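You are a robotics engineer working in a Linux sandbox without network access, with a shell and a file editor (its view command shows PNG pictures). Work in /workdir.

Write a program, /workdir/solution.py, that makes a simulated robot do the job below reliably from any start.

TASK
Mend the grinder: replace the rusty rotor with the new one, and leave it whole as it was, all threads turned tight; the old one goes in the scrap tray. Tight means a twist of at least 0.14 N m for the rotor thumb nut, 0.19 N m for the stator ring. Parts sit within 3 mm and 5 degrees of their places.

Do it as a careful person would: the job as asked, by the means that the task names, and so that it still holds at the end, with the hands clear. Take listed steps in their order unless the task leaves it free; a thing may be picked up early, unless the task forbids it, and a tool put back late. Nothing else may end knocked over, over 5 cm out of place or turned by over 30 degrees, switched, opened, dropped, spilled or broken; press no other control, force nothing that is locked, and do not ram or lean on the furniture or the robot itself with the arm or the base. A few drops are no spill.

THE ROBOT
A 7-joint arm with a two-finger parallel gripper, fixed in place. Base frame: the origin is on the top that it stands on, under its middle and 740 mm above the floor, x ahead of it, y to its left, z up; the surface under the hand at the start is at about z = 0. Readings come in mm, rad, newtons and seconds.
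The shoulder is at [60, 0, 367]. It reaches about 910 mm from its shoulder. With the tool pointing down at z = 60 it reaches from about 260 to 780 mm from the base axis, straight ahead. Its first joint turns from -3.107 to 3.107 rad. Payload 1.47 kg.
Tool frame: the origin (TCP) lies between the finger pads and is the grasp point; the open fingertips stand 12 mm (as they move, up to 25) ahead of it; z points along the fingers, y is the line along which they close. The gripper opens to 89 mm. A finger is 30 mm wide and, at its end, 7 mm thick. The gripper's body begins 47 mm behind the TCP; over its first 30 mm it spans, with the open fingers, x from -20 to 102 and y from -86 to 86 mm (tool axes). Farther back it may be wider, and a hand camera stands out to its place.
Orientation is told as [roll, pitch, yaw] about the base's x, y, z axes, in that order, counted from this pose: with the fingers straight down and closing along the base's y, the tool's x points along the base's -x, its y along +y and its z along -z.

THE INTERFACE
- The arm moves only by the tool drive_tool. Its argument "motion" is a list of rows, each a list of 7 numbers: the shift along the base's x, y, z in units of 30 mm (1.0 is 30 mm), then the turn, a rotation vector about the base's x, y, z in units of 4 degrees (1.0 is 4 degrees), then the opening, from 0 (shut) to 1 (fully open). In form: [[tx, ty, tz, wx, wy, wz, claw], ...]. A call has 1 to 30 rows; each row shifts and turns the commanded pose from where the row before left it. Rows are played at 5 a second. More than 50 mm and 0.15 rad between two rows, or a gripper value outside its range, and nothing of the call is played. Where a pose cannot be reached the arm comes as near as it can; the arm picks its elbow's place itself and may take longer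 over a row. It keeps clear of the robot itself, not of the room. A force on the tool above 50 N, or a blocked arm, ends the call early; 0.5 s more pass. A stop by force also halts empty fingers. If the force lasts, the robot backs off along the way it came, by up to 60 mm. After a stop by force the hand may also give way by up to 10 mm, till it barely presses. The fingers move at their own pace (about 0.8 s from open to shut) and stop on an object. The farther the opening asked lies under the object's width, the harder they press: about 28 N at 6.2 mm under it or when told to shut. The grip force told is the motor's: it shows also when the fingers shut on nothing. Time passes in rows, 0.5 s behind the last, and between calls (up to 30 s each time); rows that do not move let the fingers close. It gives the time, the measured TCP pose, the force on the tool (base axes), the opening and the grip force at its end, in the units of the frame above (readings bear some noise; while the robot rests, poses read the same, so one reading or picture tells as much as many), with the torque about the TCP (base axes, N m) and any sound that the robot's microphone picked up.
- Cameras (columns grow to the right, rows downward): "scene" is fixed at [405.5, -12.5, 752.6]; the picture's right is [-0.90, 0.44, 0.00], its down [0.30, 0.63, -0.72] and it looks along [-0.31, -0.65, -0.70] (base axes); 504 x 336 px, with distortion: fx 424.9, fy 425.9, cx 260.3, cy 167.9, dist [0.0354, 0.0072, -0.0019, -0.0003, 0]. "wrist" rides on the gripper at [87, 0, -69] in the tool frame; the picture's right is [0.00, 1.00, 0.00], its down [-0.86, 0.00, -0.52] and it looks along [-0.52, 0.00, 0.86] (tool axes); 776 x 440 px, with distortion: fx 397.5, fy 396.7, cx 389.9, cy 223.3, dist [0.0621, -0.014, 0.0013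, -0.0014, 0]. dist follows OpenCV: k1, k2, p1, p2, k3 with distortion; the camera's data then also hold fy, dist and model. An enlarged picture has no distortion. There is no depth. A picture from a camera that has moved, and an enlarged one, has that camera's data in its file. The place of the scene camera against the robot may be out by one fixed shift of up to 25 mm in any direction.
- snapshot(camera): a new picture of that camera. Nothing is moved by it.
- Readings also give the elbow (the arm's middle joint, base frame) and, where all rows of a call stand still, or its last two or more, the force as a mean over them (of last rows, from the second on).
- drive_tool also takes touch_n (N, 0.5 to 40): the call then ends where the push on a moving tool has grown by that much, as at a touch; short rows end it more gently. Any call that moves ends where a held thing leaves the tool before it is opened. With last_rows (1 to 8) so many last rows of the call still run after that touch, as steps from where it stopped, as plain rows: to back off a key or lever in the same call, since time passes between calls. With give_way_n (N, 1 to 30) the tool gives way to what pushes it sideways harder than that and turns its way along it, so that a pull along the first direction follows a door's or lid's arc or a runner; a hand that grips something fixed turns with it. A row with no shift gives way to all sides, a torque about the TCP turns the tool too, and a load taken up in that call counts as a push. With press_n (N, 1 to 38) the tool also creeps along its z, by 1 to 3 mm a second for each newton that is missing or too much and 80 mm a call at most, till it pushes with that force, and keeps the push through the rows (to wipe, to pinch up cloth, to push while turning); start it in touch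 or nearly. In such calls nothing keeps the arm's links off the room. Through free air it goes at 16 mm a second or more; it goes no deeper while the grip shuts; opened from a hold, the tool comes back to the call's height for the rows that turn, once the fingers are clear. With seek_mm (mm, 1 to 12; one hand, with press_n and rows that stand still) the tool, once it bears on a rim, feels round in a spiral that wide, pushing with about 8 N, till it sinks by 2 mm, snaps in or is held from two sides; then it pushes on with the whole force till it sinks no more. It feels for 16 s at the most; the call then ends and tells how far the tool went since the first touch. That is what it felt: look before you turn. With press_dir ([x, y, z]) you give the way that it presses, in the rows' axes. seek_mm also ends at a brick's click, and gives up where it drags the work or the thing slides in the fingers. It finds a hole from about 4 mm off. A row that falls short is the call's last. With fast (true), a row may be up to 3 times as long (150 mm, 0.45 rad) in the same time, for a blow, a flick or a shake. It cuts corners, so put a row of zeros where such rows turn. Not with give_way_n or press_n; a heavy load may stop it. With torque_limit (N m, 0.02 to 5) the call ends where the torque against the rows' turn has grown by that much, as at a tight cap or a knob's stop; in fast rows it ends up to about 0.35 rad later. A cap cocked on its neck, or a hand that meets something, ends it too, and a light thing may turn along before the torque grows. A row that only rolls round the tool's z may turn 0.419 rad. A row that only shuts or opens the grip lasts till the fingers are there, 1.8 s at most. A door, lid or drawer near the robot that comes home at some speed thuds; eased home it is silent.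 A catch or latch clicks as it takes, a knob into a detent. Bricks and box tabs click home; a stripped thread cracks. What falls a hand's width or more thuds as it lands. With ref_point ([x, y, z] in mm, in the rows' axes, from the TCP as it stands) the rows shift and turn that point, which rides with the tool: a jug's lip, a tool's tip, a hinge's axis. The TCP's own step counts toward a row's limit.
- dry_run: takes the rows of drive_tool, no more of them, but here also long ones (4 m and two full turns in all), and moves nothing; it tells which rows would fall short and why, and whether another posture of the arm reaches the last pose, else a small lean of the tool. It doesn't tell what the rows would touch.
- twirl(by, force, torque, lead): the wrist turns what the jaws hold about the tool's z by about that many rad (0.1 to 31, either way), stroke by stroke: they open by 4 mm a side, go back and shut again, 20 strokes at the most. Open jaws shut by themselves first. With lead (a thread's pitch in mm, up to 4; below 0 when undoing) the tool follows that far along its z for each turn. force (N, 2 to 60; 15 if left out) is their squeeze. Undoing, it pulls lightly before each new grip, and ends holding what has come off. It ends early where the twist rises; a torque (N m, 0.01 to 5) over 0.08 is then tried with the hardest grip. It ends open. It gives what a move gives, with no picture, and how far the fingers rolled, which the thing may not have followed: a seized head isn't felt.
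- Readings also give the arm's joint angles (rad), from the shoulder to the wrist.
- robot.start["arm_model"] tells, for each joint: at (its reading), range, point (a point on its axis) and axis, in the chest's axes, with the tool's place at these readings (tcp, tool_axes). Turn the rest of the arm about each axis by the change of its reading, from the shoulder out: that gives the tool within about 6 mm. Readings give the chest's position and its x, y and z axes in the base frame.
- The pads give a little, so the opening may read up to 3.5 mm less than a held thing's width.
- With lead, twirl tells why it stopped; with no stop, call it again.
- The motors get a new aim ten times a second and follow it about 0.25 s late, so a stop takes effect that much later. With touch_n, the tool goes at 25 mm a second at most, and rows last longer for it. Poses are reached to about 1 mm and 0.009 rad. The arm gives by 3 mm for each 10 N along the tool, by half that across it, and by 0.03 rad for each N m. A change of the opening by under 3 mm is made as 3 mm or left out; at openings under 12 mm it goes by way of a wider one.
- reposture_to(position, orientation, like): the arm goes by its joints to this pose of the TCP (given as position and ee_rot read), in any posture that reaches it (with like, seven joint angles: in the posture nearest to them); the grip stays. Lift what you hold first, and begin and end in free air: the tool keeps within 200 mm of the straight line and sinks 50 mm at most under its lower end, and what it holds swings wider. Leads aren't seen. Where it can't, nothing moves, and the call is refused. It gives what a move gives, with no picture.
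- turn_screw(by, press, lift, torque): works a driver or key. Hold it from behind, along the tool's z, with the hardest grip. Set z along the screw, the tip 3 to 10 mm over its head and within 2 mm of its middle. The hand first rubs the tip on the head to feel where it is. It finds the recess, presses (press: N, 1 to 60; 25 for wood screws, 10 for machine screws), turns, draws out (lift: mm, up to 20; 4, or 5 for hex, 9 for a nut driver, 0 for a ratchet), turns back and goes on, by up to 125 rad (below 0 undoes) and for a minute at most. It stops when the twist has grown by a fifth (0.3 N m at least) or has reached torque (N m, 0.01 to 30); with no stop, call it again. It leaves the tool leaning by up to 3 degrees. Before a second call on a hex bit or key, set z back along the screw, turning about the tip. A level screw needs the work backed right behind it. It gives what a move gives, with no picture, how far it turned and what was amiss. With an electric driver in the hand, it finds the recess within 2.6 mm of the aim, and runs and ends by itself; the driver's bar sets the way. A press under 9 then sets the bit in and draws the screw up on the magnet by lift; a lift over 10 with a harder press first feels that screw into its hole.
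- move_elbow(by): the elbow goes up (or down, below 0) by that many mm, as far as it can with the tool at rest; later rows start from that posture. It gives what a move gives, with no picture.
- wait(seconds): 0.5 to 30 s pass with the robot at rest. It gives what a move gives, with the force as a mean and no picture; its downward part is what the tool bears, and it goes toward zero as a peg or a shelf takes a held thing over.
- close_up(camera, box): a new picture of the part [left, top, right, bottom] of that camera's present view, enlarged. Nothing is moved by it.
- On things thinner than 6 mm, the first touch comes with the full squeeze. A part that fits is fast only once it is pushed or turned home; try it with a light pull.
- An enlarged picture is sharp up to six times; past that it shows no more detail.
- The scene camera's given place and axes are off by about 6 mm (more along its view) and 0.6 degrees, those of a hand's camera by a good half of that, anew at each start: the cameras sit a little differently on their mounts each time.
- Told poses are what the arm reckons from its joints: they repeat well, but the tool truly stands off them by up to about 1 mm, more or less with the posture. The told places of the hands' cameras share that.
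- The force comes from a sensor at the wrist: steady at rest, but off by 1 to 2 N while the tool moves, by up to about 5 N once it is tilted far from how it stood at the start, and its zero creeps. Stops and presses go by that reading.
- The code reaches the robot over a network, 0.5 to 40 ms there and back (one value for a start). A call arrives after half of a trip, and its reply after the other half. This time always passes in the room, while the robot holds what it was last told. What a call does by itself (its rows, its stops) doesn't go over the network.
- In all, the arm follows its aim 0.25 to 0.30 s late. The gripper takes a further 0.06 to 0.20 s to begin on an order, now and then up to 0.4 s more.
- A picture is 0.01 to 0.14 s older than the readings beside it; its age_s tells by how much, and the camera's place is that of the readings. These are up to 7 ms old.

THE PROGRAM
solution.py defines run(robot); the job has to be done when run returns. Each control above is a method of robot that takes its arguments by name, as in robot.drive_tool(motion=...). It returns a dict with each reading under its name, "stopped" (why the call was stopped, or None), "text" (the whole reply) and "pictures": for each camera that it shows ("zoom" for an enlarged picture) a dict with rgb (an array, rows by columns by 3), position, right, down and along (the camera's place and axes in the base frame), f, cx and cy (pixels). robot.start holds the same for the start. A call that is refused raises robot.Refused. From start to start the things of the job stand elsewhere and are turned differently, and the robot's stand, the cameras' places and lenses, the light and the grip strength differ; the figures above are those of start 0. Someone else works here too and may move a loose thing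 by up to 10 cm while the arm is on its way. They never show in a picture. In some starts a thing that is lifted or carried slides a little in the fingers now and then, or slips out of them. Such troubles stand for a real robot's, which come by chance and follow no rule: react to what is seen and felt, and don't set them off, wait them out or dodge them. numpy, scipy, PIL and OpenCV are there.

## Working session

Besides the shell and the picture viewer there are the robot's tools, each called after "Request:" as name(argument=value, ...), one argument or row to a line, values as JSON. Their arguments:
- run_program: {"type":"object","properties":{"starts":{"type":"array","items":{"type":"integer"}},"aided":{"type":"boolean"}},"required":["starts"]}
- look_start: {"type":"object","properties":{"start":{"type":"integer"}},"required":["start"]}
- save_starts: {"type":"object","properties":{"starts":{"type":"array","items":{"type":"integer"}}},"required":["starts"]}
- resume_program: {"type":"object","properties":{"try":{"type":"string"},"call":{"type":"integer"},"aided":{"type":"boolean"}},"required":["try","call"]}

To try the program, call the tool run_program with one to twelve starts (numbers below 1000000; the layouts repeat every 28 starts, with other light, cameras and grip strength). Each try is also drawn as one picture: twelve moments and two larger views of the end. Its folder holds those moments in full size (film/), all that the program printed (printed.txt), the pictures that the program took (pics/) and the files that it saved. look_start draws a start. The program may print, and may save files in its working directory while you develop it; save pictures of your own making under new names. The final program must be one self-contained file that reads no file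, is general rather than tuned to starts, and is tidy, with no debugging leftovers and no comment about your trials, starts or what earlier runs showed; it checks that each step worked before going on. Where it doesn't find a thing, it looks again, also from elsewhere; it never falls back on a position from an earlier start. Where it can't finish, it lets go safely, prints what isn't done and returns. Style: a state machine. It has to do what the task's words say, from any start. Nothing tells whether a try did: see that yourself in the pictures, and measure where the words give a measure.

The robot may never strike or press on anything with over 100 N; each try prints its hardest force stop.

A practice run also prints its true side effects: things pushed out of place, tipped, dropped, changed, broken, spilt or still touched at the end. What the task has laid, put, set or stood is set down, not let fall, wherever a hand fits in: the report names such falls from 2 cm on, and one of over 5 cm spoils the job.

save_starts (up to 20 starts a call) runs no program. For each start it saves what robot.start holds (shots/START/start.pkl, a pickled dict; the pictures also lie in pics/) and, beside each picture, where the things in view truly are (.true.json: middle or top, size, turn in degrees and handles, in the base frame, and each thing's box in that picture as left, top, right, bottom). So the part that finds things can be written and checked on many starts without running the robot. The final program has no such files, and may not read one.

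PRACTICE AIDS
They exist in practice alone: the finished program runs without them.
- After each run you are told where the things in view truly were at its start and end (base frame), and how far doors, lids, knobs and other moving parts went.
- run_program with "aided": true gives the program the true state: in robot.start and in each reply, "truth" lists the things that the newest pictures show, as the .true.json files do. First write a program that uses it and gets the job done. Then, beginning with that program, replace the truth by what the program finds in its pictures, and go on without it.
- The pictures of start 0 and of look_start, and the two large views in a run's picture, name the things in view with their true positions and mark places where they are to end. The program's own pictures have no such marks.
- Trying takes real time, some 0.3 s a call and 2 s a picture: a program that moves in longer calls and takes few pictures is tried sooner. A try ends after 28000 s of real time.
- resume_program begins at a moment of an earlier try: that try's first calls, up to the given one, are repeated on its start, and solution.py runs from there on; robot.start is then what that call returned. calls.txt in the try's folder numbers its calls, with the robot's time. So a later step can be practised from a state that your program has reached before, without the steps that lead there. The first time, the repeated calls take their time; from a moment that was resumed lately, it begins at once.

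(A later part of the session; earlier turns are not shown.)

View /tmp/m.png

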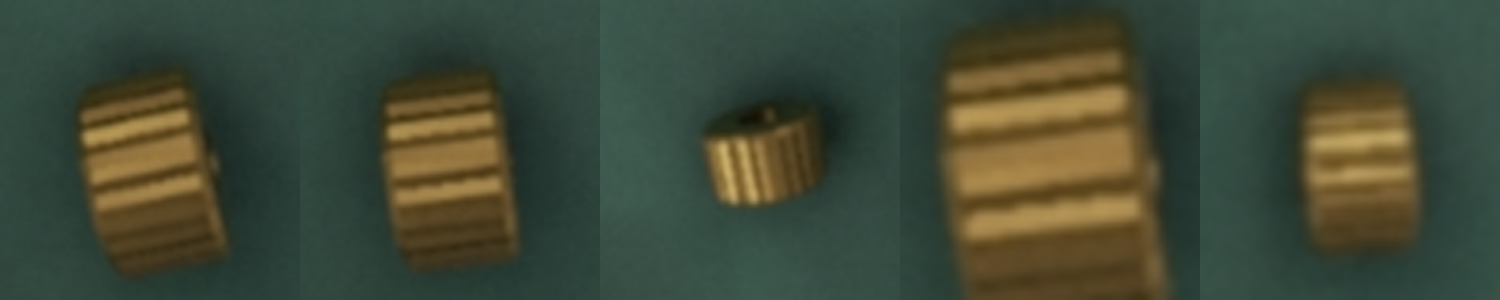

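```bash
cd /workdir && wc -l dev/main.py && sed -n 1,480p dev/main.py
```

```text
931 dev/main.py
"""Replace the rusty rotor of the colloid grinder and put the grinder together again.

Lengths are in mm and angles in rad, in the robot's base frame unless told otherwise.
The grinder's frame has its origin on the spindle, v towards the motor and u towards the switch.
"""
from dataclasses import dataclass
from itertools import chain

import cv2
import numpy as np
from scipy.optimize import least_squares
from scipy.spatial.transform import Rotation

FULL_OPENING = 88.8
CAMERA = (87.0, 0.0, -69.0)     # the wrist camera's place in the tool frame
FINGER_AHEAD = 25.0         # the fingertips stand this far ahead of the TCP at most
STROKE = 2.0                # the wrist rolls this far to either side
TRIES = 8                   # faults that one step may have
NEAREST = 260.0             # least distance of the hand from the shoulder's axis

TABLE_Z, BOARD_Z, TRAY_Z, PLATE_Z = 0.0, 9.0, 13.0, 22.0
MOTOR_TOP, SPINDLE_TOP, TRAY_TOP = 104.0, 103.0, 35.0
FLANGE_Z, FLANGE = 57.6, [(36.0, 0.0)]
BACK_OF_BOARD = 200.0       # v behind which the leaflet stands

# colours as (least hue, greatest hue, least saturation)
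GREEN, BLUE, RED = (120, 180, 0.2), (188, 230, 0.35), (-20, 9, 0.55)
PALE_RED, BRASS, RUST = (-20, 12, 0.3), (28, 65, 0.3), (5, 32, 0.35)


class Fault(Exception):
    """A step did not work; the job can go on once the robot has looked again."""


class Stuck(Exception):
    """The job cannot be finished."""


@dataclass(eq=False)
class Part:
    """A round part. Heights other than `seat` count from its foot."""
    name: str
    seat: float             # z of the foot in the whole grinder
    height: float
    radius: float
    grip: float             # height of the TCP when it is held
    width: float            # what the fingers read when it is held
    opening: float          # opening with which the fingers pass it
    circles: list           # (radius, height) of the edges that show from above
    colour: tuple = None    # of its top face; None for bare steel or white
    pitch: float = 0.0
    thread: float = 0.0     # length of thread in engagement
    twist: float = 0.0      # least twist that counts as tight, N m
    flanks: list = None     # the edges that show while it is held, if they are others
    foot: np.ndarray = None     # where it was seen last
    turned: float = 0.0         # how far it was turned since the start


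def grinder_parts():
    rotor = dict(seat=69, height=24, radius=20, grip=28, width=40, opening=58, circles=[(15.92, 24.4), (5.27, 24.4)])
    return (Part('hopper lid', 152, 26, 30, 36, 18, 42, [(29.7, 9)]),
            Part('hopper', 109, 50, 29, 49, 58, 80, [(27.15, 50.4), (28.75, 50.4)]),
            Part('stator ring', 59, 60, 29, 40, 57, 76, [(17.87, 59), (24.9, 59)], None, 1.5, 5, 0.19,
                 [(24.75, 60), (24.9, 48.3), (29, 41.5), (29, 21.4), (28, 15)]),
            Part('thumb nut', 93, 14, 12, 28, 23.5, 40, [(10.88, 14.4), (4.25, 14.4)], BRASS, 1.25, 8, 0.14),
            Part('rusty rotor', colour=RUST, **rotor),
            Part('new rotor', **rotor))


# ---------------------------------------------------------------- geometry

def unit(angle):
    return np.stack([np.cos(angle), np.sin(angle)], -1)


def wrap(angle):
    return (angle + np.pi) % (2 * np.pi) - np.pi


def at(xy, z):
    """The points of the plan xy at the height z."""
    xy = np.asarray(xy, float)[..., :2]
    return np.concatenate([xy, np.full(xy.shape[:-1] + (1,), float(z))], -1)


def apart(a, b):
    """Distance in the plan."""
    return np.linalg.norm(np.asarray(a)[..., :2] - np.asarray(b)[..., :2], axis=-1)


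def grid(middle, cells, step):
    """A square of points in the plan, `cells` steps to each side of its middle."""
    line = np.arange(-cells, cells + 1) * step
    return np.asarray(middle, float)[:2] + np.stack(np.meshgrid(line, line, indexing='ij'), -1)


def attitude(heading, lean):
    """The tool's turn from straight down: camera towards `heading`, fingers leaning that way."""
    return Rotation.from_euler('xyz', [0, lean, heading + np.pi])


def tool_axes(heading, lean):
    return attitude(heading, lean).as_matrix() * [-1, 1, -1]


# ---------------------------------------------------------------- pictures

class View:
    """A picture and its camera. `mount` corrects the camera's told place and turn, in its own axes."""

    def __init__(self, picture, mount=np.zeros(6)):
        self.picture = picture
        self.rgb = np.asarray(picture['rgb'], np.float32)
        self.remount(mount)

    def remount(self, mount):
        axes = np.array([self.picture[key] for key in ('right', 'down', 'along')], float).T
        self.eye = np.array(self.picture['position'], float) + axes @ mount[:3]
        self.axes = axes @ Rotation.from_rotvec(mount[3:]).as_matrix()

    def colours(self, points):
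        """The colours at a 2-D array of points, and which of them lie in the picture."""
        camera = self.picture
        rays = (points - self.eye) @ self.axes
        x, y = np.moveaxis(np.clip(rays[..., :2] / np.maximum(rays[..., 2:], 1e-3), -1.5, 1.5), -1, 0)
        k1, k2, p1, p2, k3 = camera.get('dist', [0] * 5)
        r2 = x * x + y * y
        gain = 1 + r2 * (k1 + r2 * (k2 + r2 * k3))
        column = camera['cx'] + camera['f'] * (x * gain + 2 * p1 * x * y + p2 * (r2 + 2 * x * x))
        row = camera['cy'] + camera.get('fy', camera['f']) * (y * gain + p1 * (r2 + 2 * y * y) + 2 * p2 * x * y)
        rows, columns = self.rgb.shape[:2]
        seen = (column > 1) & (column < columns - 2) & (row > 1) & (row < rows - 2)
        rgb = cv2.remap(self.rgb, column.astype(np.float32), row.astype(np.float32), cv2.INTER_CUBIC,
                        borderMode=cv2.BORDER_REPLICATE)
        return np.maximum(rgb, 0), seen

    def shows(self, colour, points):
        """Which of the points have that colour."""
        rgb, seen = self.colours(points)
        hue, saturation, value = np.moveaxis(cv2.cvtColor(rgb, cv2.COLOR_RGB2HSV), -1, 0)
        return seen & ((hue - colour[0]) % 360 < colour[1] - colour[0]) & (saturation > colour[2]) & (value > 15)

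    def rays(self, points):
        return (points - self.eye) @ self.axes

    def meet(self, rays, z):
        """Where rays, in the camera's axes, meet the height z."""
        ways = rays @ self.axes.T
        return self.eye + ways * (z - self.eye[2]) / ways[:, 2:]

    def circle_scores(self, near, cells, step, radius, z):
        """For each middle on a grid, how much of a level circle round it runs along edges (0 to 1)."""
        rim = int(radius / step) + 5
        rgb, seen = self.colours(at(grid(near, cells + rim, step), z))
        gx, gy = np.gradient(cv2.GaussianBlur(np.sqrt(rgb + 8), (0, 0), 1.2), axis=(0, 1))
        weight = (seen / ((gx * gx + gy * gy).sum(-1) + 0.05)).astype(np.float32)
        x, y = np.moveaxis(grid((0, 0), rim, step), -1, 0)
        band = np.exp(-0.5 * ((np.hypot(x, y) - radius) / step) ** 2)
        band, twice = band / band.sum(), 2 * np.arctan2(y, x)
        scores = (cv2.filter2D((gx * gx - gy * gy).sum(-1) * weight, -1, band * np.cos(twice))
                  + cv2.filter2D((2 * gx * gy).sum(-1) * weight, -1, band * np.sin(twice)))
        return scores[rim:-rim, rim:-rim]

    def candidates(self, circles, near, reach, least):
        """Feet at the height of `near` and within `reach` of it over which such circles show, best first."""
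        step = float(np.clip((self.eye[2] - near[2] - circles[0][1]) / 280, 0.5, 1.2))
        cells = int(reach / step)
        scores = np.mean([self.circle_scores(near, cells, step, r, near[2] + h) for r, h in circles], 0)
        peaks = (scores >= cv2.dilate(scores, np.ones((15, 15)))) & (scores > least)
        return at(grid(near, cells, step)[peaks], near[2])[np.argsort(-scores[peaks])][:6]

    def edge(self, middle, radius, span):
        """Rays to the strongest edge within `span` of a level circle, at 72 places round it."""
        ways = unit(np.arange(72) * np.pi / 36)
        radii = radius + np.arange(-span - 0.5, span + 0.51, 0.1)
        rgb, seen = self.colours(at(middle[:2] + ways[:, None] * radii[:, None], middle[2]))
        slope = np.linalg.norm(np.gradient(cv2.GaussianBlur(rgb, (9, 1), 2.0), axis=1), axis=-1)[:, 4:-4]
        best = slope.argmax(1)
        clear = (best > 0) & (best < slope.shape[1] - 1) & seen.all(1) & (slope.max(1) > 0.8)
        return self.rays(at(middle[:2] + ways * radii[best + 4, None], middle[2])[clear])

    def fit(self, circles, foot, level=True):
        """The foot that fits the circles' edges best, and for each circle the share of it that agrees.

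        With `level` the foot keeps its height; without, the circles' size in the picture tells it.
        """
        def misses(guess):
            z = foot[2] if level else guess[2]
            return [apart(self.meet(rays, z + h), guess) - r for rays, (r, h) in zip(edges, circles)]

        foot = np.array(foot, float)
        for span in (1.0, 0.7):
            edges = [self.edge(foot + [0, 0, h], r, span) for r, h in circles]
            if sum(map(len, edges)) < 12:
                return foot, np.zeros(len(circles))
            foot = least_squares(lambda guess: np.concatenate(misses(guess)), foot, loss='cauchy', f_scale=0.2).x
        return foot, np.array([np.sum(np.abs(miss) < 0.4) / 72 for miss in misses(foot)])

    def resembles(self, part, foot):
        """Whether the top face of a part at that foot has the part's colours."""
        ways = unit(np.arange(36) * np.pi / 18)[:, None]
        radius, height = part.circles[0]
        face = at(foot[:2] + ways * radius * np.array([[0.6], [0.8]]), foot[2] + height)
        if part.colour:
            return self.shows(part.colour, face).mean() > 0.5
        if part.height > height + 10:
            knob = at(foot[:2] + ways * [[2], [5]], foot[2] + part.height)
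            return np.median(self.colours(knob)[0]) < 0.55 * np.median(self.colours(face)[0])
        return part.height > 30 or max(self.shows(c, face).mean() for c in (RUST, BRASS)) < 0.3

    def measure(self, circles, near):
        """The foot of a part that may have slid from `near`, also up or down, or None."""
        fits = [self.fit(circles, foot, level=False) for rise in (0, -3, 3, -6, -10)
                for foot in self.candidates(circles, near + [0, 0, rise], 16, 0.15)[:1]]
        foot, shares = max(fits, key=lambda fit: fit[1].mean(), default=(None, np.zeros(1)))
        return foot if shares.mean() > 0.3 else None

    def find(self, part, *places):
        """The foot of the part, or None. A place is a foot and how far beside it the part may stand."""
        fits = [self.fit(part.circles, foot) for near, reach in places
                for foot in self.candidates(part.circles, near, reach, 0.4)]
        for foot, shares in sorted(fits, key=lambda fit: -fit[1].mean()):
            if shares.min() > 0.25 and shares.mean() > 0.42 and self.resembles(part, foot):
                return foot
        return None


def largest_patch(mask):
    count, labels, stats, _ = cv2.connectedComponentsWithStats(mask.astype(np.uint8))
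    return labels == 1 + stats[1:, cv2.CC_STAT_AREA].argmax() if count > 1 else mask


def filled(mask):
    """The convex hull of a mask."""
    hull = np.zeros(mask.shape, np.uint8)
    if mask.any():
        cv2.fillConvexPoly(hull, cv2.convexHull(cv2.findNonZero(mask.astype(np.uint8))), 1)
    return hull > 0


def spot_grinder(view):
    """Roughly the middle of the blue machine on the green board, or None."""
    plan = grid((0, 0), 250, 4.0)
    green = cv2.morphologyEx(view.shows(GREEN, at(plan, BOARD_Z)).astype(np.uint8), cv2.MORPH_OPEN, np.ones((3, 3)))
    board = filled(largest_patch(cv2.dilate(green, np.ones((9, 9)))))
    blue = largest_patch(view.shows(BLUE, at(plan, MOTOR_TOP / 2)) & board)
    return plan[blue].mean(0) if blue.sum() > 300 else None


def calibrate(views, lid, feet):
    """The wrist camera's mount and the lid's foot that agree best with these views of the lid."""
    def misses(guess):
        parts = [guess[:3] / 3.5, guess[3:6] / 0.007]
        for view, rays in zip(views, edges):
            view.remount(guess[:6])
            parts.append(apart(view.meet(rays, lid.seat + height), guess[6:]) - radius)
        return np.concatenate(parts)

    radius, height = lid.circles[0]
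    guess = np.r_[np.zeros(6), np.mean(feet, 0)[:2]]
    for span in (3.0, 1.5, 1.0):
        edges = [view.edge(foot + [0, 0, height], radius, span) for view, foot in zip(views, feet)]
        guess = least_squares(misses, guess, x_scale=[1] * 3 + [0.005] * 3 + [1] * 2, loss='soft_l1').x
        error = np.median(np.abs(misses(guess)[6:]))
        feet = [at(guess[6:], lid.seat)] * len(views)
    return guess[:6], feet[0], error


# ---------------------------------------------------------------- the arm

class Arm:
    """Drives the tool and keeps track of its commanded pose: aim, heading and lean."""

    def __init__(self, robot):
        self.robot, self.now = robot, robot.start
        self.shoulder = np.add(self.now['chest position'], self.now['arm_model']['point'][1])
        self.opening = min(self.now['grip_width'], FULL_OPENING)
        self.heading = self.bearing(self.position) - self.now['joint angles'][6]
        self.adopt_measured_pose()

    @property
    def position(self):
        return np.array(self.now['position'], float)

    @property
    def roll(self):
        return self.bearing(self.aim) - self.heading

    @property
    def axes(self):
        return Rotation.from_euler('xyz', self.now['ee_rot']).as_matrix() * [-1, 1, -1]

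    def adopt_measured_pose(self):
        self.aim, self.turn = self.position, Rotation.from_euler('xyz', self.now['ee_rot'])
        self.heading += wrap(self.now['ee_rot'][2] - np.pi - self.heading)
        self.lean = self.now['ee_rot'][1] if self.now['ee_rot'][1] > 0.03 else 0.0

    def bearing(self, point):
        return np.arctan2(point[1] - self.shoulder[1], point[0] - self.shoulder[0])

    def reach(self, z, lean=0.0):
        """How far from the shoulder's axis the TCP gets at that height, with a margin."""
        wrist_drop = self.shoulder[2] - z - 247 * np.cos(lean) + 76 * np.sin(lean)
        return np.sqrt(649 ** 2 - wrist_drop ** 2) + 76 * np.cos(lean) + 247 * np.sin(lean) - 12

    def lean_for(self, point):
        """The least lean with which the TCP reaches the point."""
        leans = np.arange(0, 0.75, 0.05)
        return leans[min(np.sum(self.reach(point[2], leans) < apart(point, self.shoulder)), len(leans) - 1)]

    def within_reach(self, point, lean=0.0):
        distance = np.clip(apart(point, self.shoulder), NEAREST, self.reach(point[2], lean))
        return at(self.shoulder[:2] + distance * unit(self.bearing(point)), point[2])

    def play(self, poses, **limits):
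        """Goes through (aim, heading, lean) poses. Tells whether one of the given limits stopped it."""
        for first in range(0, len(poses), 30):
            rows, origin, last_aim, last_turn = [], self.aim, self.aim, self.turn
            for aim, heading, lean in poses[first:first + 30]:
                turn = attitude(heading, lean)
                rotation = (turn * last_turn.inv()).as_rotvec() / np.radians(4)
                rows.append([*(aim - last_aim) / 30, *rotation, self.opening / FULL_OPENING])
                last_aim, last_turn = aim, turn
            self.now = self.robot.drive_tool(motion=np.array(rows).tolist(), **limits)
            self.aim, self.turn, self.heading, self.lean = aim, turn, heading, lean
            stopped, text = self.now['stopped'], self.now['text']
            if "row's line" in text:
                way = (aim - origin) / max(np.linalg.norm(aim - origin), 1e-6)
                self.aim = origin + way * ((self.position - origin) @ way)
            elif stopped or 'out of reach' in text or 'press_n' in limits:
                self.adopt_measured_pose()
            if limits and stopped and ('asked' in stopped or 'sank' in stopped):
                return True
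            if stopped or 'out of reach' in text:
                raise Fault(stopped or 'a pose is out of reach')
        return False

    def move(self, aim, heading=None, step=40.0, rate=0.13, rest=0, **limits):
        """Goes straight to `aim` in rows of `step` mm and `rate` rad at most, then stands for `rest` rows."""
        shift, turn = aim - self.aim, 0.0 if heading is None else heading - self.heading
        count = int(np.ceil(max(1, np.linalg.norm(shift) / step, abs(turn) / rate)))
        shares = np.minimum(np.arange(1, count + rest + 1) / count, 1)
        return self.play([(self.aim + s * shift, self.heading + s * turn, self.lean) for s in shares], **limits)

    def move_z(self, z, **options):
        return self.move(at(self.aim, z), **options)

    def settle(self, aim, heading=None, **options):
        """Comes to rest at `aim` in free air, and makes up for what the commanded place has drifted."""
        self.move(aim, heading, rest=1, **options)
        if np.linalg.norm(self.position - aim) > 1.1:
            self.aim = self.position
            self.move(aim, rest=1)

    def swing(self, aim, heading, lean):
        """Goes to a pose on an arc round the shoulder."""
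        here = np.array([apart(self.aim, self.shoulder), self.bearing(self.aim), self.aim[2], self.heading, self.lean])
        there = np.array([apart(aim, self.shoulder), self.bearing(aim), aim[2], heading, lean])
        way = there - here
        length = np.linalg.norm([way[0], way[1] * max(here[0], there[0]), way[2]])
        count = int(np.ceil(max(1, length / 45, np.hypot(way[3], way[4]) / 0.13)))
        stops = here + np.arange(1, count + 1)[:, None] / count * way
        self.play([(at(self.shoulder[:2] + r * unit(b), z), h, tilt) for r, b, z, h, tilt in stops])

    def raise_elbow(self):
        """Long wrist rolls let the elbow sink to one side; this brings it up again."""
        if abs(self.now['joint angles'][2]) > 0.6:
            self.now = self.robot.move_elbow(by=200)

    def set_opening(self, opening):
        self.opening = opening
        self.move(self.aim)


def hand_outline(opening):
    """Points on the underside of the fingers and the gripper's body, in the tool frame."""
    fingers = [(x, side * (opening / 2 + y), z) for x in (-15, 15) for side in (-1, 1)
               for y, z in ((0, FINGER_AHEAD), (8, FINGER_AHEAD), (14, 0), (22, -20), (35, -35))]
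    body = [(x, y, -47) for x in np.linspace(-20, 102, 7) for y in np.linspace(-86, 86, 9)]
    wrist = [(x, y, -77) for x in (-55, 115) for y in (-50, 0, 50)]
    return np.array(fingers + body + wrist, float)


# ---------------------------------------------------------------- the job

class Job:
    """The state machine. Each state is a method that returns the next state."""

    def __init__(self, robot):
        self.robot, self.arm = robot, Arm(robot)
        self.parts = self.lid, self.hopper, self.ring, self.nut, self.old_rotor, self.new_rotor = grinder_parts()
        covers = [self.lid, self.hopper, self.ring, self.nut]
        self.steps = ([(part, 'board') for part in covers] + [(self.old_rotor, 'tray')]
                      + [(part, 'grinder') for part in [self.new_rotor] + covers[::-1]])
        self.mount = np.zeros(6)
        self.camera_offset = np.zeros(3)    # between the told places of the wrist camera and of the tool
        self.views = []
        self.axis = self.frame = self.tray = self.board = None
        self.hold = None        # the held part's foot in the tool frame
        self.faults = []        # what went wrong in the present step

    def run(self):
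        state = self.find_grinder
        try:
            while state:
                try:
                    state = state()
                except (Fault, self.robot.Refused) as fault:
                    state = self.after_fault(fault)
        except Stuck as reason:
            self.give_up(reason)

    @property
    def part(self):
        return self.steps[0][0]

    # ------------------------------------------------------------ what stands where

    def to_base(self, uv):
        return self.axis + np.asarray(uv, float) @ self.frame

    def to_grinder(self, points):
        return (np.asarray(points)[..., :2] - self.axis) @ self.frame.T

    def on_axis(self, part):
        return part.foot is not None and apart(part.foot, self.axis) < 12

    def place_of(self, part, view):
        if self.on_axis(part):
            return 'grinder'
        return 'tray' if self.floor_shows(view, PALE_RED, part.foot, part.radius + np.array([4, 8])) else 'board'

    def standing(self):
        return [part for part in self.parts if part.foot is not None and (self.hold is None or part is not self.part)]

    def column_top(self):
        return max([SPINDLE_TOP] + [part.foot[2] + part.height for part in self.standing() if self.on_axis(part)])

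    def clearance(self, points):
        """The least distance of points (along the last axis but one) from what stands about, but for the part in work."""
        blocks = [  # middle (u, v), half sizes, radius of the corners, top
            ((0, 56), (60, 114), 0, PLATE_Z + 5), ((0, 115), (40, 60), 0, MOTOR_TOP), ((50, 115), (15, 25), 0, 85),
            ((-55, -22), (22, 12), 0, FLANGE_Z), ((0, 0), (0, 0), 45, FLANGE_Z), ((0, 0), (0, 0), 30, self.column_top()),
            (self.to_grinder(self.tray), (57, 57), 0, TRAY_TOP), (self.to_grinder((0, 0)), (0, 0), 200, 90)]
        blocks += [((0, BACK_OF_BOARD + 100 + top / 2), (330, 120), 0, top) for top in (60, 130, 200, 270)]
        blocks += [(self.to_grinder(part.foot), (0, 0), part.radius, part.foot[2] + part.height)
                   for part in self.standing() if part is not self.part]
        uv, gaps = self.to_grinder(points), []
        for middle, half, radius, top in blocks:
            beside = np.linalg.norm(np.maximum(np.abs(uv - middle) - half, 0), axis=-1) - radius
            gaps.append(np.maximum(beside, points[..., 2] - top).min(-1))
        return np.min(gaps, 0)

    def best_heading(self, foot, lean=0.0):
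        """The heading that leaves the open hand room at the part in work, and how much room."""
        rolls = np.zeros(1) if lean else np.arange(-2.8, 2.81, 0.1)
        headings = self.arm.bearing(foot) - rolls
        outline = hand_outline(self.part.opening) - self.nominal_hold(lean)
        room = self.clearance(np.array([foot + outline @ tool_axes(heading, lean).T for heading in headings]))
        best = np.argmax(np.minimum(room, 22) - 2 * np.abs(rolls))
        return headings[best], room[best]

    def nominal_hold(self, lean):
        """The foot of the part in work in the tool frame, so that the fingertips stay above it."""
        height = self.part.grip + 15 * np.sin(lean) - FINGER_AHEAD * (1 - np.cos(lean))
        return tool_axes(0, lean).T @ [12 * np.sin(lean), 0, -height]

    def parking_spot(self):
        """A bare spot of the board, near the grinder, where the hand has room."""
        plan, bare = self.board
        inside = cv2.distanceTransform(bare.astype(np.uint8), cv2.DIST_L2, 5) * apart(plan[0, 0], plan[0, 1])
        spots, inside = plan[::4, ::4].reshape(-1, 2), inside[::4, ::4].ravel()
        distance = apart(spots, self.arm.shoulder)
        others = np.min([apart(spots, part.foot) for part in self.standing()], 0)
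        usable = (inside > self.part.radius + 5) & (others > 75) & (distance > NEAREST + 70) & (distance < self.arm.reach(220) - 10)
        cost = apart(spots, self.axis) / 10 + np.maximum(50 - inside, 0) + np.maximum(105 - others, 0) / 2
        best, best_cost = None, np.inf
        for index in np.flatnonzero(usable)[np.argsort(cost[usable])]:
            if cost[index] >= best_cost:
                break
```

```bash
cd /workdir && sed -n 480,1000p dev/main.py
```

```text
                break
            foot = at(spots[index], BOARD_Z)
            heading, room = self.best_heading(foot, self.arm.lean)
            total = cost[index] + 3 * max(20 - room, 0) + 4 * abs(self.arm.bearing(foot) - heading)
            if room > 5 and total < best_cost:
                best, best_cost = (foot, heading), total
        if best is None:
            raise Stuck('there is no room on the board')
        return best

    def floor_at(self, xy):
        """The height of what a loose part would stand on there."""
        u, v = self.to_grinder(xy)
        plan, bare = self.board
        if abs(u) < 60 and -58 < v < 170:
            return PLATE_Z
        if np.abs(self.to_grinder(xy) - self.to_grinder(self.tray)).max() < 50:
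            return TRAY_Z
        return BOARD_Z if apart(plan[filled(bare)], xy).min() < 5 else TABLE_Z

    # ------------------------------------------------------------ moving and looking

    def fly(self, aim, heading, lean=0.0):
        """Goes to a pose over everything on the board."""
        hang = FINGER_AHEAD if self.hold is None else self.part.grip
        cruise = max(self.column_top(), MOTOR_TOP) + hang + 22
        if apart(aim, self.arm.aim) < 15 and abs(heading - self.arm.heading) < 0.2:
            cruise = min(cruise, aim[2])
        if self.arm.aim[2] < cruise - 1:
            self.arm.move(self.arm.within_reach(at(self.arm.aim, cruise), self.arm.lean))
        self.arm.raise_elbow()
        self.arm.swing(self.arm.within_reach(at(aim, max(cruise, aim[2])), lean), heading, lean)
        self.arm.settle(self.arm.within_reach(aim, lean))

    def look(self):
        picture = self.robot.snapshot(camera='wrist')['pictures']['wrist']
        return View(dict(picture, position=picture['position'] - self.camera_offset), self.mount)

    def look_from(self, aim, roll=0.0):
        """A picture from a pose near `aim`; the hand leans to see what lies beyond its reach."""
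        lean = 0.0 if roll else min(self.arm.lean_for(aim), 0.5)
        aim = self.arm.within_reach(aim, lean)
        self.fly(aim, self.arm.bearing(aim) - roll, lean)
        return self.look()

    def board_views(self):
        """Pictures along the board, from high up."""
        across = np.arctan2(*self.frame[1, ::-1])
        for u, side in ((170, -1), (-170, -1), (-100, 1), (100, 1), (300, -1), (-300, -1)):
            aim = self.to_base((u, 45 + 75 * side))
            roll = np.clip(wrap(self.arm.bearing(aim) - across - (side < 0) * np.pi), -2.4, 2.4)
            yield self.look_from(at(aim, 300), roll + 0.01)

    def find_tray(self, view):
        """The middle of the red tray, if all of it shows."""
        plan = grid(self.axis, 160, 3.0)
        red = filled(largest_patch(view.shows(RED, at(plan, TRAY_TOP - 8))))
        whole = view.colours(at(plan, TRAY_TOP - 8))[1][cv2.dilate(red.astype(np.uint8), np.ones((5, 5))) > 0].all()
        return plan[red].mean(0) if whole and red.sum() * 9 > 95 ** 2 else None

    def floor_shows(self, view, colour, foot, radii):
        """Whether the floor has that colour at these distances from a foot, on the camera's side of it."""
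        ways = unit(self.arm.heading + np.linspace(-1.4, 1.4, 15))[:, None]
        return view.shows(colour, at(foot[:2] + ways * np.array(radii)[:, None], foot[2])).mean() > 0.75

    def held(self):
        return self.arm.opening == 0 and abs(self.arm.now['grip_width'] - self.part.width) < 4

    def check_hold(self):
        """Takes a picture, measures in it how the part sits in the fingers, and returns it."""
        view, arm = self.look(), self.arm
        foot = view.measure(self.part.flanks or self.part.circles, arm.position + arm.axes @ self.hold)
        if foot is not None:
            hold = arm.axes.T @ (foot - arm.position)
            if abs(hold[1]) < 1.5:
                self.hold = hold * [1, 0, 1]
        return view

    def held_foot(self):
        return self.arm.aim + tool_axes(self.arm.heading, self.arm.lean) @ self.hold

    def aim_for(self, foot, heading, lean=0.0):
        """Where the TCP has to be for the held part to stand at `foot`."""
        return foot - tool_axes(heading, lean) @ self.hold

    def let_go(self, opening=None):
        """Opens the fingers and draws them off the part."""
        arm, part = self.arm, self.part
        if self.hold is not None:
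            part.foot = self.held_foot()
            part.turned += arm.heading
            self.hold = None
        arm.set_opening(opening or part.opening)
        if arm.aim[2] < 220:
            arm.move_z(arm.aim[2] + 45, step=20)

    # ------------------------------------------------------------ states: getting to know the place

    def find_grinder(self):
        """Looks for the lid: first where the scene camera shows the grinder, then all round the robot."""
        arm = self.arm
        arm.move_z(max(arm.aim[2], 340))
        middle = spot_grinder(View(self.robot.snapshot(camera='scene')['pictures']['scene']))
        places = [arm.shoulder[:2] + 560 * unit(bearing) for bearing in np.arange(-1.6, 1.7, 0.4)]
        for place in ([] if middle is None else [middle] * 2) + places:
            aim = arm.within_reach(at(place, 330))
            roll = 0.0 if abs(arm.roll) > 1 and apart(aim, arm.aim) < 5 else np.copysign(STROKE, arm.roll)
            arm.swing(aim, arm.bearing(aim) - roll, 0.0)
            arm.move(aim)
            for foot in (view := self.look()).candidates(self.lid.circles, at(aim, self.lid.seat), 220, 0.5):
                if view.resembles(self.lid, foot):
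                    self.axis = foot[:2]
                    return self.calibrate_camera
        raise Stuck('the grinder was not found')

    def calibrate_camera(self):
        """Sees the lid from all sides, which tells how the wrist camera sits and where the spindle is."""
        arm, side = self.arm, np.copysign(1, self.arm.roll)
        views, feet, offsets = [], [], []
        self.camera_offset = np.zeros(3)
        for roll, z, shift in ((2.4, 225, (0, 0)), (1.2, 320, (-30, 50)), (0.0, 225, (-25, -45)),
                               (-1.2, 290, (-35, 45)), (-2.4, 225, (0, 0))):
            heading = arm.bearing(self.axis) - side * roll
            aim = arm.within_reach(at(self.axis + shift @ unit(heading + np.array([0, np.pi / 2])), z))
            arm.swing(aim, heading, 0.0)
            arm.move(aim)
            view = View(self.look().picture)
            offsets.append(view.eye - arm.position - arm.axes @ CAMERA)
            for foot in view.candidates(self.lid.circles, at(self.axis, self.lid.seat), 30, 0.4)[:1]:
                views.append(view)
                feet.append(foot)
        if len(views) < 4:
            raise Fault('the lid does not show from all sides')
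        self.mount, foot, error = calibrate(views, self.lid, feet)
        if error > 0.5:
            raise Fault('the views of the lid do not agree')
        self.camera_offset = at(np.mean(offsets, 0), 0)
        self.axis = foot[:2] - self.camera_offset[:2]
        self.views = views
        for part in self.parts[:-1]:
            part.foot = at(self.axis, part.seat)

        def plate_match(yaw):
            self.frame = unit(yaw + np.array([0, np.pi / 2]))
            inside, outside = (at(self.to_base([[(s * u, v) for v in range(-50, 170, 5)] for s in (-1, 1)]), PLATE_Z)
                               for u in (56, 65))
            return sum(view.shows(BLUE, inside).sum() + view.shows(GREEN, outside).sum() for view in views)

        plate_match(max(np.radians(np.arange(360)), key=plate_match))
        return self.survey

    def survey(self):
        """Maps the bare board and finds the tray and the new rotor."""
        plan = grid(self.axis, 110, 4.0)
        bare = np.any([view.shows(GREEN, at(plan, BOARD_Z)) for view in self.views], 0)
        for count, view in enumerate(self.board_views(), 1):
            bare |= view.shows(GREEN, at(plan, BOARD_Z))
            if self.tray is None:
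                self.tray = self.find_tray(view)
            if self.new_rotor.foot is None:
                self.new_rotor.foot = view.find(self.new_rotor, (at(self.arm.aim, BOARD_Z), 260))
            if count > 1 and self.tray is not None and self.new_rotor.foot is not None:
                self.board = plan, cv2.morphologyEx(bare.astype(np.uint8), cv2.MORPH_CLOSE, np.ones((2, 2))) > 0
                return self.begin_step
        raise Stuck('the scrap tray was not found' if self.tray is None else 'the new rotor was not found')

    # ------------------------------------------------------------ states: taking a part

    def begin_step(self):
        if not self.steps:
            return self.finish
        return self.look_at_tray if self.steps[0][1] == 'tray' else self.locate

    def look_at_tray(self):
        tray = self.find_tray(self.look_from(at(self.tray, 250)))
        if tray is None:
            tray = next((t for t in map(self.find_tray, self.board_views()) if t is not None), None)
        if tray is None:
            raise Stuck('the scrap tray was not found')
        self.tray = tray
        return self.locate

    def locate(self):
        """Stands the hand over the part and measures its place."""
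        arm, part = self.arm, self.part
        if len(self.faults) > TRIES:
            raise Stuck(self.faults[-1])
        for _ in range(3):
            lean = arm.lean_for(part.foot + [0, 0, part.grip]) and arm.lean_for(at(part.foot, 150)) + 0.05
            if self.on_axis(part):
                heading = arm.bearing(self.axis) - (STROKE if part.pitch else 0.0)
            else:
                heading = self.best_heading(part.foot, lean)[0]
            arm.opening = part.opening
            self.fly(part.foot + [0, 0, max(part.grip, part.height) + 75], heading, lean)
            view = self.look()
            foot = view.find(part, (part.foot, 30))
            if foot is None:
                return self.search
            shift, part.foot = apart(foot, part.foot), foot
            if self.steps[0][1] == 'tray' == self.place_of(part, view):
                return self.check_step
            if shift < 6:
                if foot[2] == part.seat:
                    self.axis = foot[:2]
                return self.grasp
        raise Fault(f'the {part.name} is not where it seemed to be')

    def search(self):
        """Looks for a part that is not where it was left: from three sides, then all over the board."""
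        part = self.part
        self.faults.append(f'the {part.name} does not stay in place')
        last = self.to_base(np.minimum(self.to_grinder(part.foot), (np.inf, 80)))
        near_by = (self.look_from(at(last + 50 * unit(self.arm.bearing(last) - roll), 250), roll)
                   for roll in (0.0, 1.6, -1.6))
        for view in chain(near_by, self.board_views()):
            foot = view.find(part, *((at(self.axis, part.seat + rise), 12) for rise in (0, 4, 8, 12)))
            if foot is None:
                foot = view.find(part, *((at(self.arm.aim, z), 250) for z in (BOARD_Z, TABLE_Z, PLATE_Z)))
                if foot is None or self.to_grinder(foot)[1] > BACK_OF_BOARD or apart(foot, self.axis) < 45:
                    continue
                foot[2] = self.floor_at(foot)
            part.foot = foot
            return self.locate
        raise Stuck(f'the {part.name} was not found standing anywhere')

    def grasp(self):
        arm, part = self.arm, self.part
        hold = self.nominal_hold(arm.lean)
        aim = part.foot - tool_axes(arm.heading, arm.lean) @ hold
        arm.move(at(aim, part.foot[2] + part.height + FINGER_AHEAD + 12))
        if arm.move(aim, step=6, rest=1, touch_n=5):
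            raise Fault(f'the fingers met something on their way round the {part.name}')
        arm.set_opening(0)
        if not self.held():
            raise Fault(f'the fingers missed the {part.name}')
        self.hold = hold
        part.turned -= arm.heading
        self.check_hold()
        if abs(self.hold[0] - hold[0]) > 8:
            self.let_go()
            raise Fault(f'the fingers took the {part.name} by its side')
        return self.unscrew if part.pitch and self.on_axis(part) else self.lift

    def turn(self, angle, rate, **limits):
        """Turns the held part along its thread; above 0 undoes it. Tells whether a limit stopped it."""
        arm, part = self.arm, self.part
        heading, foot = arm.heading, self.held_foot()
        rise = np.array([0, 0, part.pitch / (2 * np.pi)])
        count = int(np.ceil(abs(angle) / min(rate, 1.5 / (abs(self.hold[0]) + 1))))
        turns = np.linspace(0, angle, count + 1)[1:]
        stopped = arm.play([(self.aim_for(foot + t * rise, heading + t), heading + t, 0.0) for t in turns], **limits)
        part.foot = at(self.axis, part.foot[2]) + (arm.heading - heading) * rise
        if not self.held():
            raise Fault(f'the fingers lost the {part.name}')
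        return stopped

    def regrip(self, roll):
        """Takes the part on its thread anew, with the wrist at that roll."""
        arm, part = self.arm, self.part
        arm.set_opening(part.width + 12)
        self.hold = self.nominal_hold(0.0)
        heading = arm.bearing(self.axis) - roll
        arm.settle(self.aim_for(part.foot, heading), heading, step=1.5, rate=0.41)
        arm.set_opening(0)
        if not self.held():
            raise Fault(f'the fingers missed the {part.name}')

    def comes_free(self):
        """Whether a light pull raises the held part; if not, the hand goes back."""
        arm = self.arm
        aim, z = arm.aim, arm.position[2]
        arm.move_z(aim[2] + 7, step=1.5, touch_n=9)
        if arm.position[2] > z + 4:
            return True
        arm.move(aim)
        return False

    def unscrew(self):
        """Undoes the part stroke by stroke, till a light pull brings it off its thread."""
        arm, part = self.arm, self.part
        thread_end = part.seat + part.thread - 0.5
        while part.foot[2] < thread_end + 2 * part.pitch:
            if part.foot[2] > thread_end and self.comes_free():
                return self.lift
            if arm.roll < 0.5 - STROKE:
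                self.regrip(STROKE)
            self.turn(arm.roll + STROKE, 0.41)
        raise Fault(f'the {part.name} does not come off its thread')

    def lift(self):
        arm, part = self.arm, self.part
        clear = self.column_top() + part.grip + 5 if self.on_axis(part) else arm.aim[2] + 25
        if arm.move_z(max(clear, arm.aim[2] + 5), step=5, touch_n=15):
            raise Fault(f'the {part.name} sticks')
        if not self.held():
            raise Fault(f'the fingers lost the {part.name}')
        goal = 'board' if arm.lean else self.steps[0][1]
        return {'board': self.park, 'tray': self.scrap, 'grinder': self.install}[goal]

    # ------------------------------------------------------------ states: putting a part down

    def lower(self, z):
        """Lowers the held part till it touches, which should be with the TCP at z. Tells how much higher that was."""
        if not self.arm.move_z(z + 8, step=6, touch_n=5):
            self.arm.move_z(z - 6, step=1.5, touch_n=4)
        if not self.held():
            raise Fault(f'the fingers lost the {self.part.name}')
        return self.arm.position[2] - z

    def park(self):
        arm, part = self.arm, self.part
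        foot, heading = self.parking_spot()
        self.fly(self.aim_for(foot, heading, arm.lean) + [0, 0, 75], heading, arm.lean)
        free = self.floor_shows(self.check_hold(), GREEN, foot, (5, part.radius / 2, part.radius))
        if not free or abs(self.lower(self.aim_for(foot, heading, arm.lean)[2])) > 5:
            plan, bare = self.board
            bare[apart(plan, foot) < part.radius] = False
            raise Fault(f'the {part.name} did not come down on the board')
        self.let_go()
        part.foot[2] = BOARD_Z
        return self.check_step

    def scrap(self):
        arm, part = self.arm, self.part
        heading = arm.bearing(self.tray)
        foot = at(self.tray - (20 * unit(heading) if arm.lean_for(at(self.tray, 45)) else 0), TRAY_Z)
        lean = arm.lean_for(at(foot, 45))
        aim = foot + [0, 0, self.hold[2] * np.cos(lean) + part.radius * np.sin(lean)]
        self.fly(aim + [0, 0, 60], heading, lean)
        if not self.floor_shows(self.look(), PALE_RED, foot, (35, 45)) or abs(self.lower(aim[2])) > 8:
            raise Fault(f'the {part.name} did not come down in the tray')
        self.let_go(part.width + 12)
        part.foot[2] = TRAY_Z
        return self.check_step

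    def install(self):
        """Brings the part over the spindle and lowers it to its seat, or to the start of its thread."""
        arm, part = self.arm, self.part
        bearing = arm.bearing(self.axis)
        roll = -STROKE if part.pitch else np.clip(wrap(bearing + part.turned), -STROKE, STROKE)
        self.fly(self.aim_for(at(self.axis, self.column_top() + 30), bearing - roll), bearing - roll)
        view = self.check_hold()
        if self.column_top() < self.ring.seat + self.ring.height:
            middle, shares = view.fit(FLANGE, at(self.axis, FLANGE_Z))
            if shares[0] > 0.25:
                self.axis = middle[:2]
        aim = self.aim_for(at(self.axis, part.seat + part.thread), arm.heading)
        arm.move(at(aim, self.column_top() + self.hold[2] + 8))
        centred = self.lower(aim[2]) < 1.5 or arm.move(arm.aim, press_n=8, seek_mm=4)
        if abs(arm.position[2] - aim[2]) > 2.5 or not self.held() or (part.pitch and not centred):
            raise Fault(f'the {part.name} did not go into its place')
        if part.pitch:
            return self.screw_on
        self.let_go()
        part.foot = at(self.axis, part.seat)
        return self.check_step

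    def screw_on(self):
        """Runs the part down its thread, slowly at the end, till the twist rises."""
        arm, part = self.arm, self.part
        part.foot = at(self.axis, part.seat + part.thread - 1)
        arm.move_z(part.foot[2] + self.hold[2])
        done, length = 0.0, 2 * np.pi * (part.thread - 0.5) / part.pitch
        while done < length + 2 * np.pi:
            if arm.roll > STROKE - 0.3:
                if done < 2.5 * STROKE and self.comes_free():
                    break
                self.regrip(-STROKE)
            heading, quick = arm.heading, length - 1.5 - done
            angle = min(STROKE - arm.roll, quick if quick > 0.3 else np.inf)
            stopped = self.turn(-angle, 0.41 if quick > 0.3 else 0.12, torque_limit=1.1 * part.twist)
            done += heading - arm.heading
            part.foot[2] = max(part.foot[2], part.seat)
            if stopped:
                if done < length - np.pi:
                    raise Fault(f'the {part.name} binds on its thread')
                return self.tighten
        raise Fault(f'the {part.name} does not take its thread')

    def tighten(self):
        """Turns the part with a new grip till it resists with more than the twist asked for."""
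        part = self.part
        for factor in (1.6, 1.6, 1.25):
            part.foot[2] = part.seat
            self.regrip(-0.5)
            if self.turn(-0.9, 0.04, torque_limit=factor * part.twist):
                self.let_go()
                part.foot = at(self.axis, part.seat)
                return self.check_step
        raise Fault(f'the {part.name} does not get tight')

    def check_step(self):
        """Looks whether the part stands where it was put."""
        arm, (part, goal) = self.arm, self.steps[0]
        arm.settle(arm.within_reach(at(arm.aim, part.foot[2] + max(part.grip, part.height) + 75), arm.lean))
        view = self.look()
        foot = view.find(part, (part.foot, 45 if goal == 'tray' else 15))
        if foot is None:
            return self.search
        part.foot = foot
        if self.place_of(part, view) == goal:
            if goal == 'grinder':
                if apart(foot, self.axis) > 5:
                    raise Fault(f'the {part.name} is not seated')
                self.axis = foot[:2]
            self.steps.pop(0)
            self.faults.clear()
        return self.begin_step

    def finish(self):
        self.arm.move(self.arm.within_reach(at(self.arm.aim, 330)))
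        print('The grinder is whole and tight with its new rotor; the rusty one lies in the scrap tray.')

    # ------------------------------------------------------------ states: when something goes wrong

    def after_fault(self, fault):
        self.faults.append(fault)
        if len(self.faults) > TRIES + 4:
            raise Stuck(fault)
        return self.find_grinder if self.board is None else self.recover

    def recover(self):
        """Frees the hand, so that the part in work can be looked for again."""
        arm, part = self.arm, self.part
        if self.hold is not None and self.held():
            on_thread = part.pitch and apart(self.held_foot(), self.axis) < 5 and not self.comes_free()
            if not on_thread:
                arm.move_z(max(arm.aim[2], self.column_top() + self.hold[2] + 10), step=5, touch_n=15)
                return self.park
        self.let_go()
        if self.on_axis(part):
            part.foot = at(self.axis, np.clip(part.foot[2], part.seat, part.seat + part.thread))
        else:
            part.foot[2] = self.floor_at(part.foot)
        return self.begin_step

    def give_up(self, reason):
        """Sets down what the hand holds, draws back and tells what is left to do."""
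        try:
            if self.hold is not None and self.held():
                self.arm.move_z(FINGER_AHEAD, step=3, touch_n=3)
            if self.arm.opening == 0:
                self.let_go()
            self.arm.move(self.arm.within_reach(at(self.arm.aim, 330), self.arm.lean))
        except (Fault, self.robot.Refused) as fault:
            print(f'The hand could not draw back: {fault}.')
        print(f'Not finished: {reason}. Still to do:', '; '.join(f'{part.name} to the {goal}' for part, goal in self.steps))


def run(robot):
    Job(robot).run()
```

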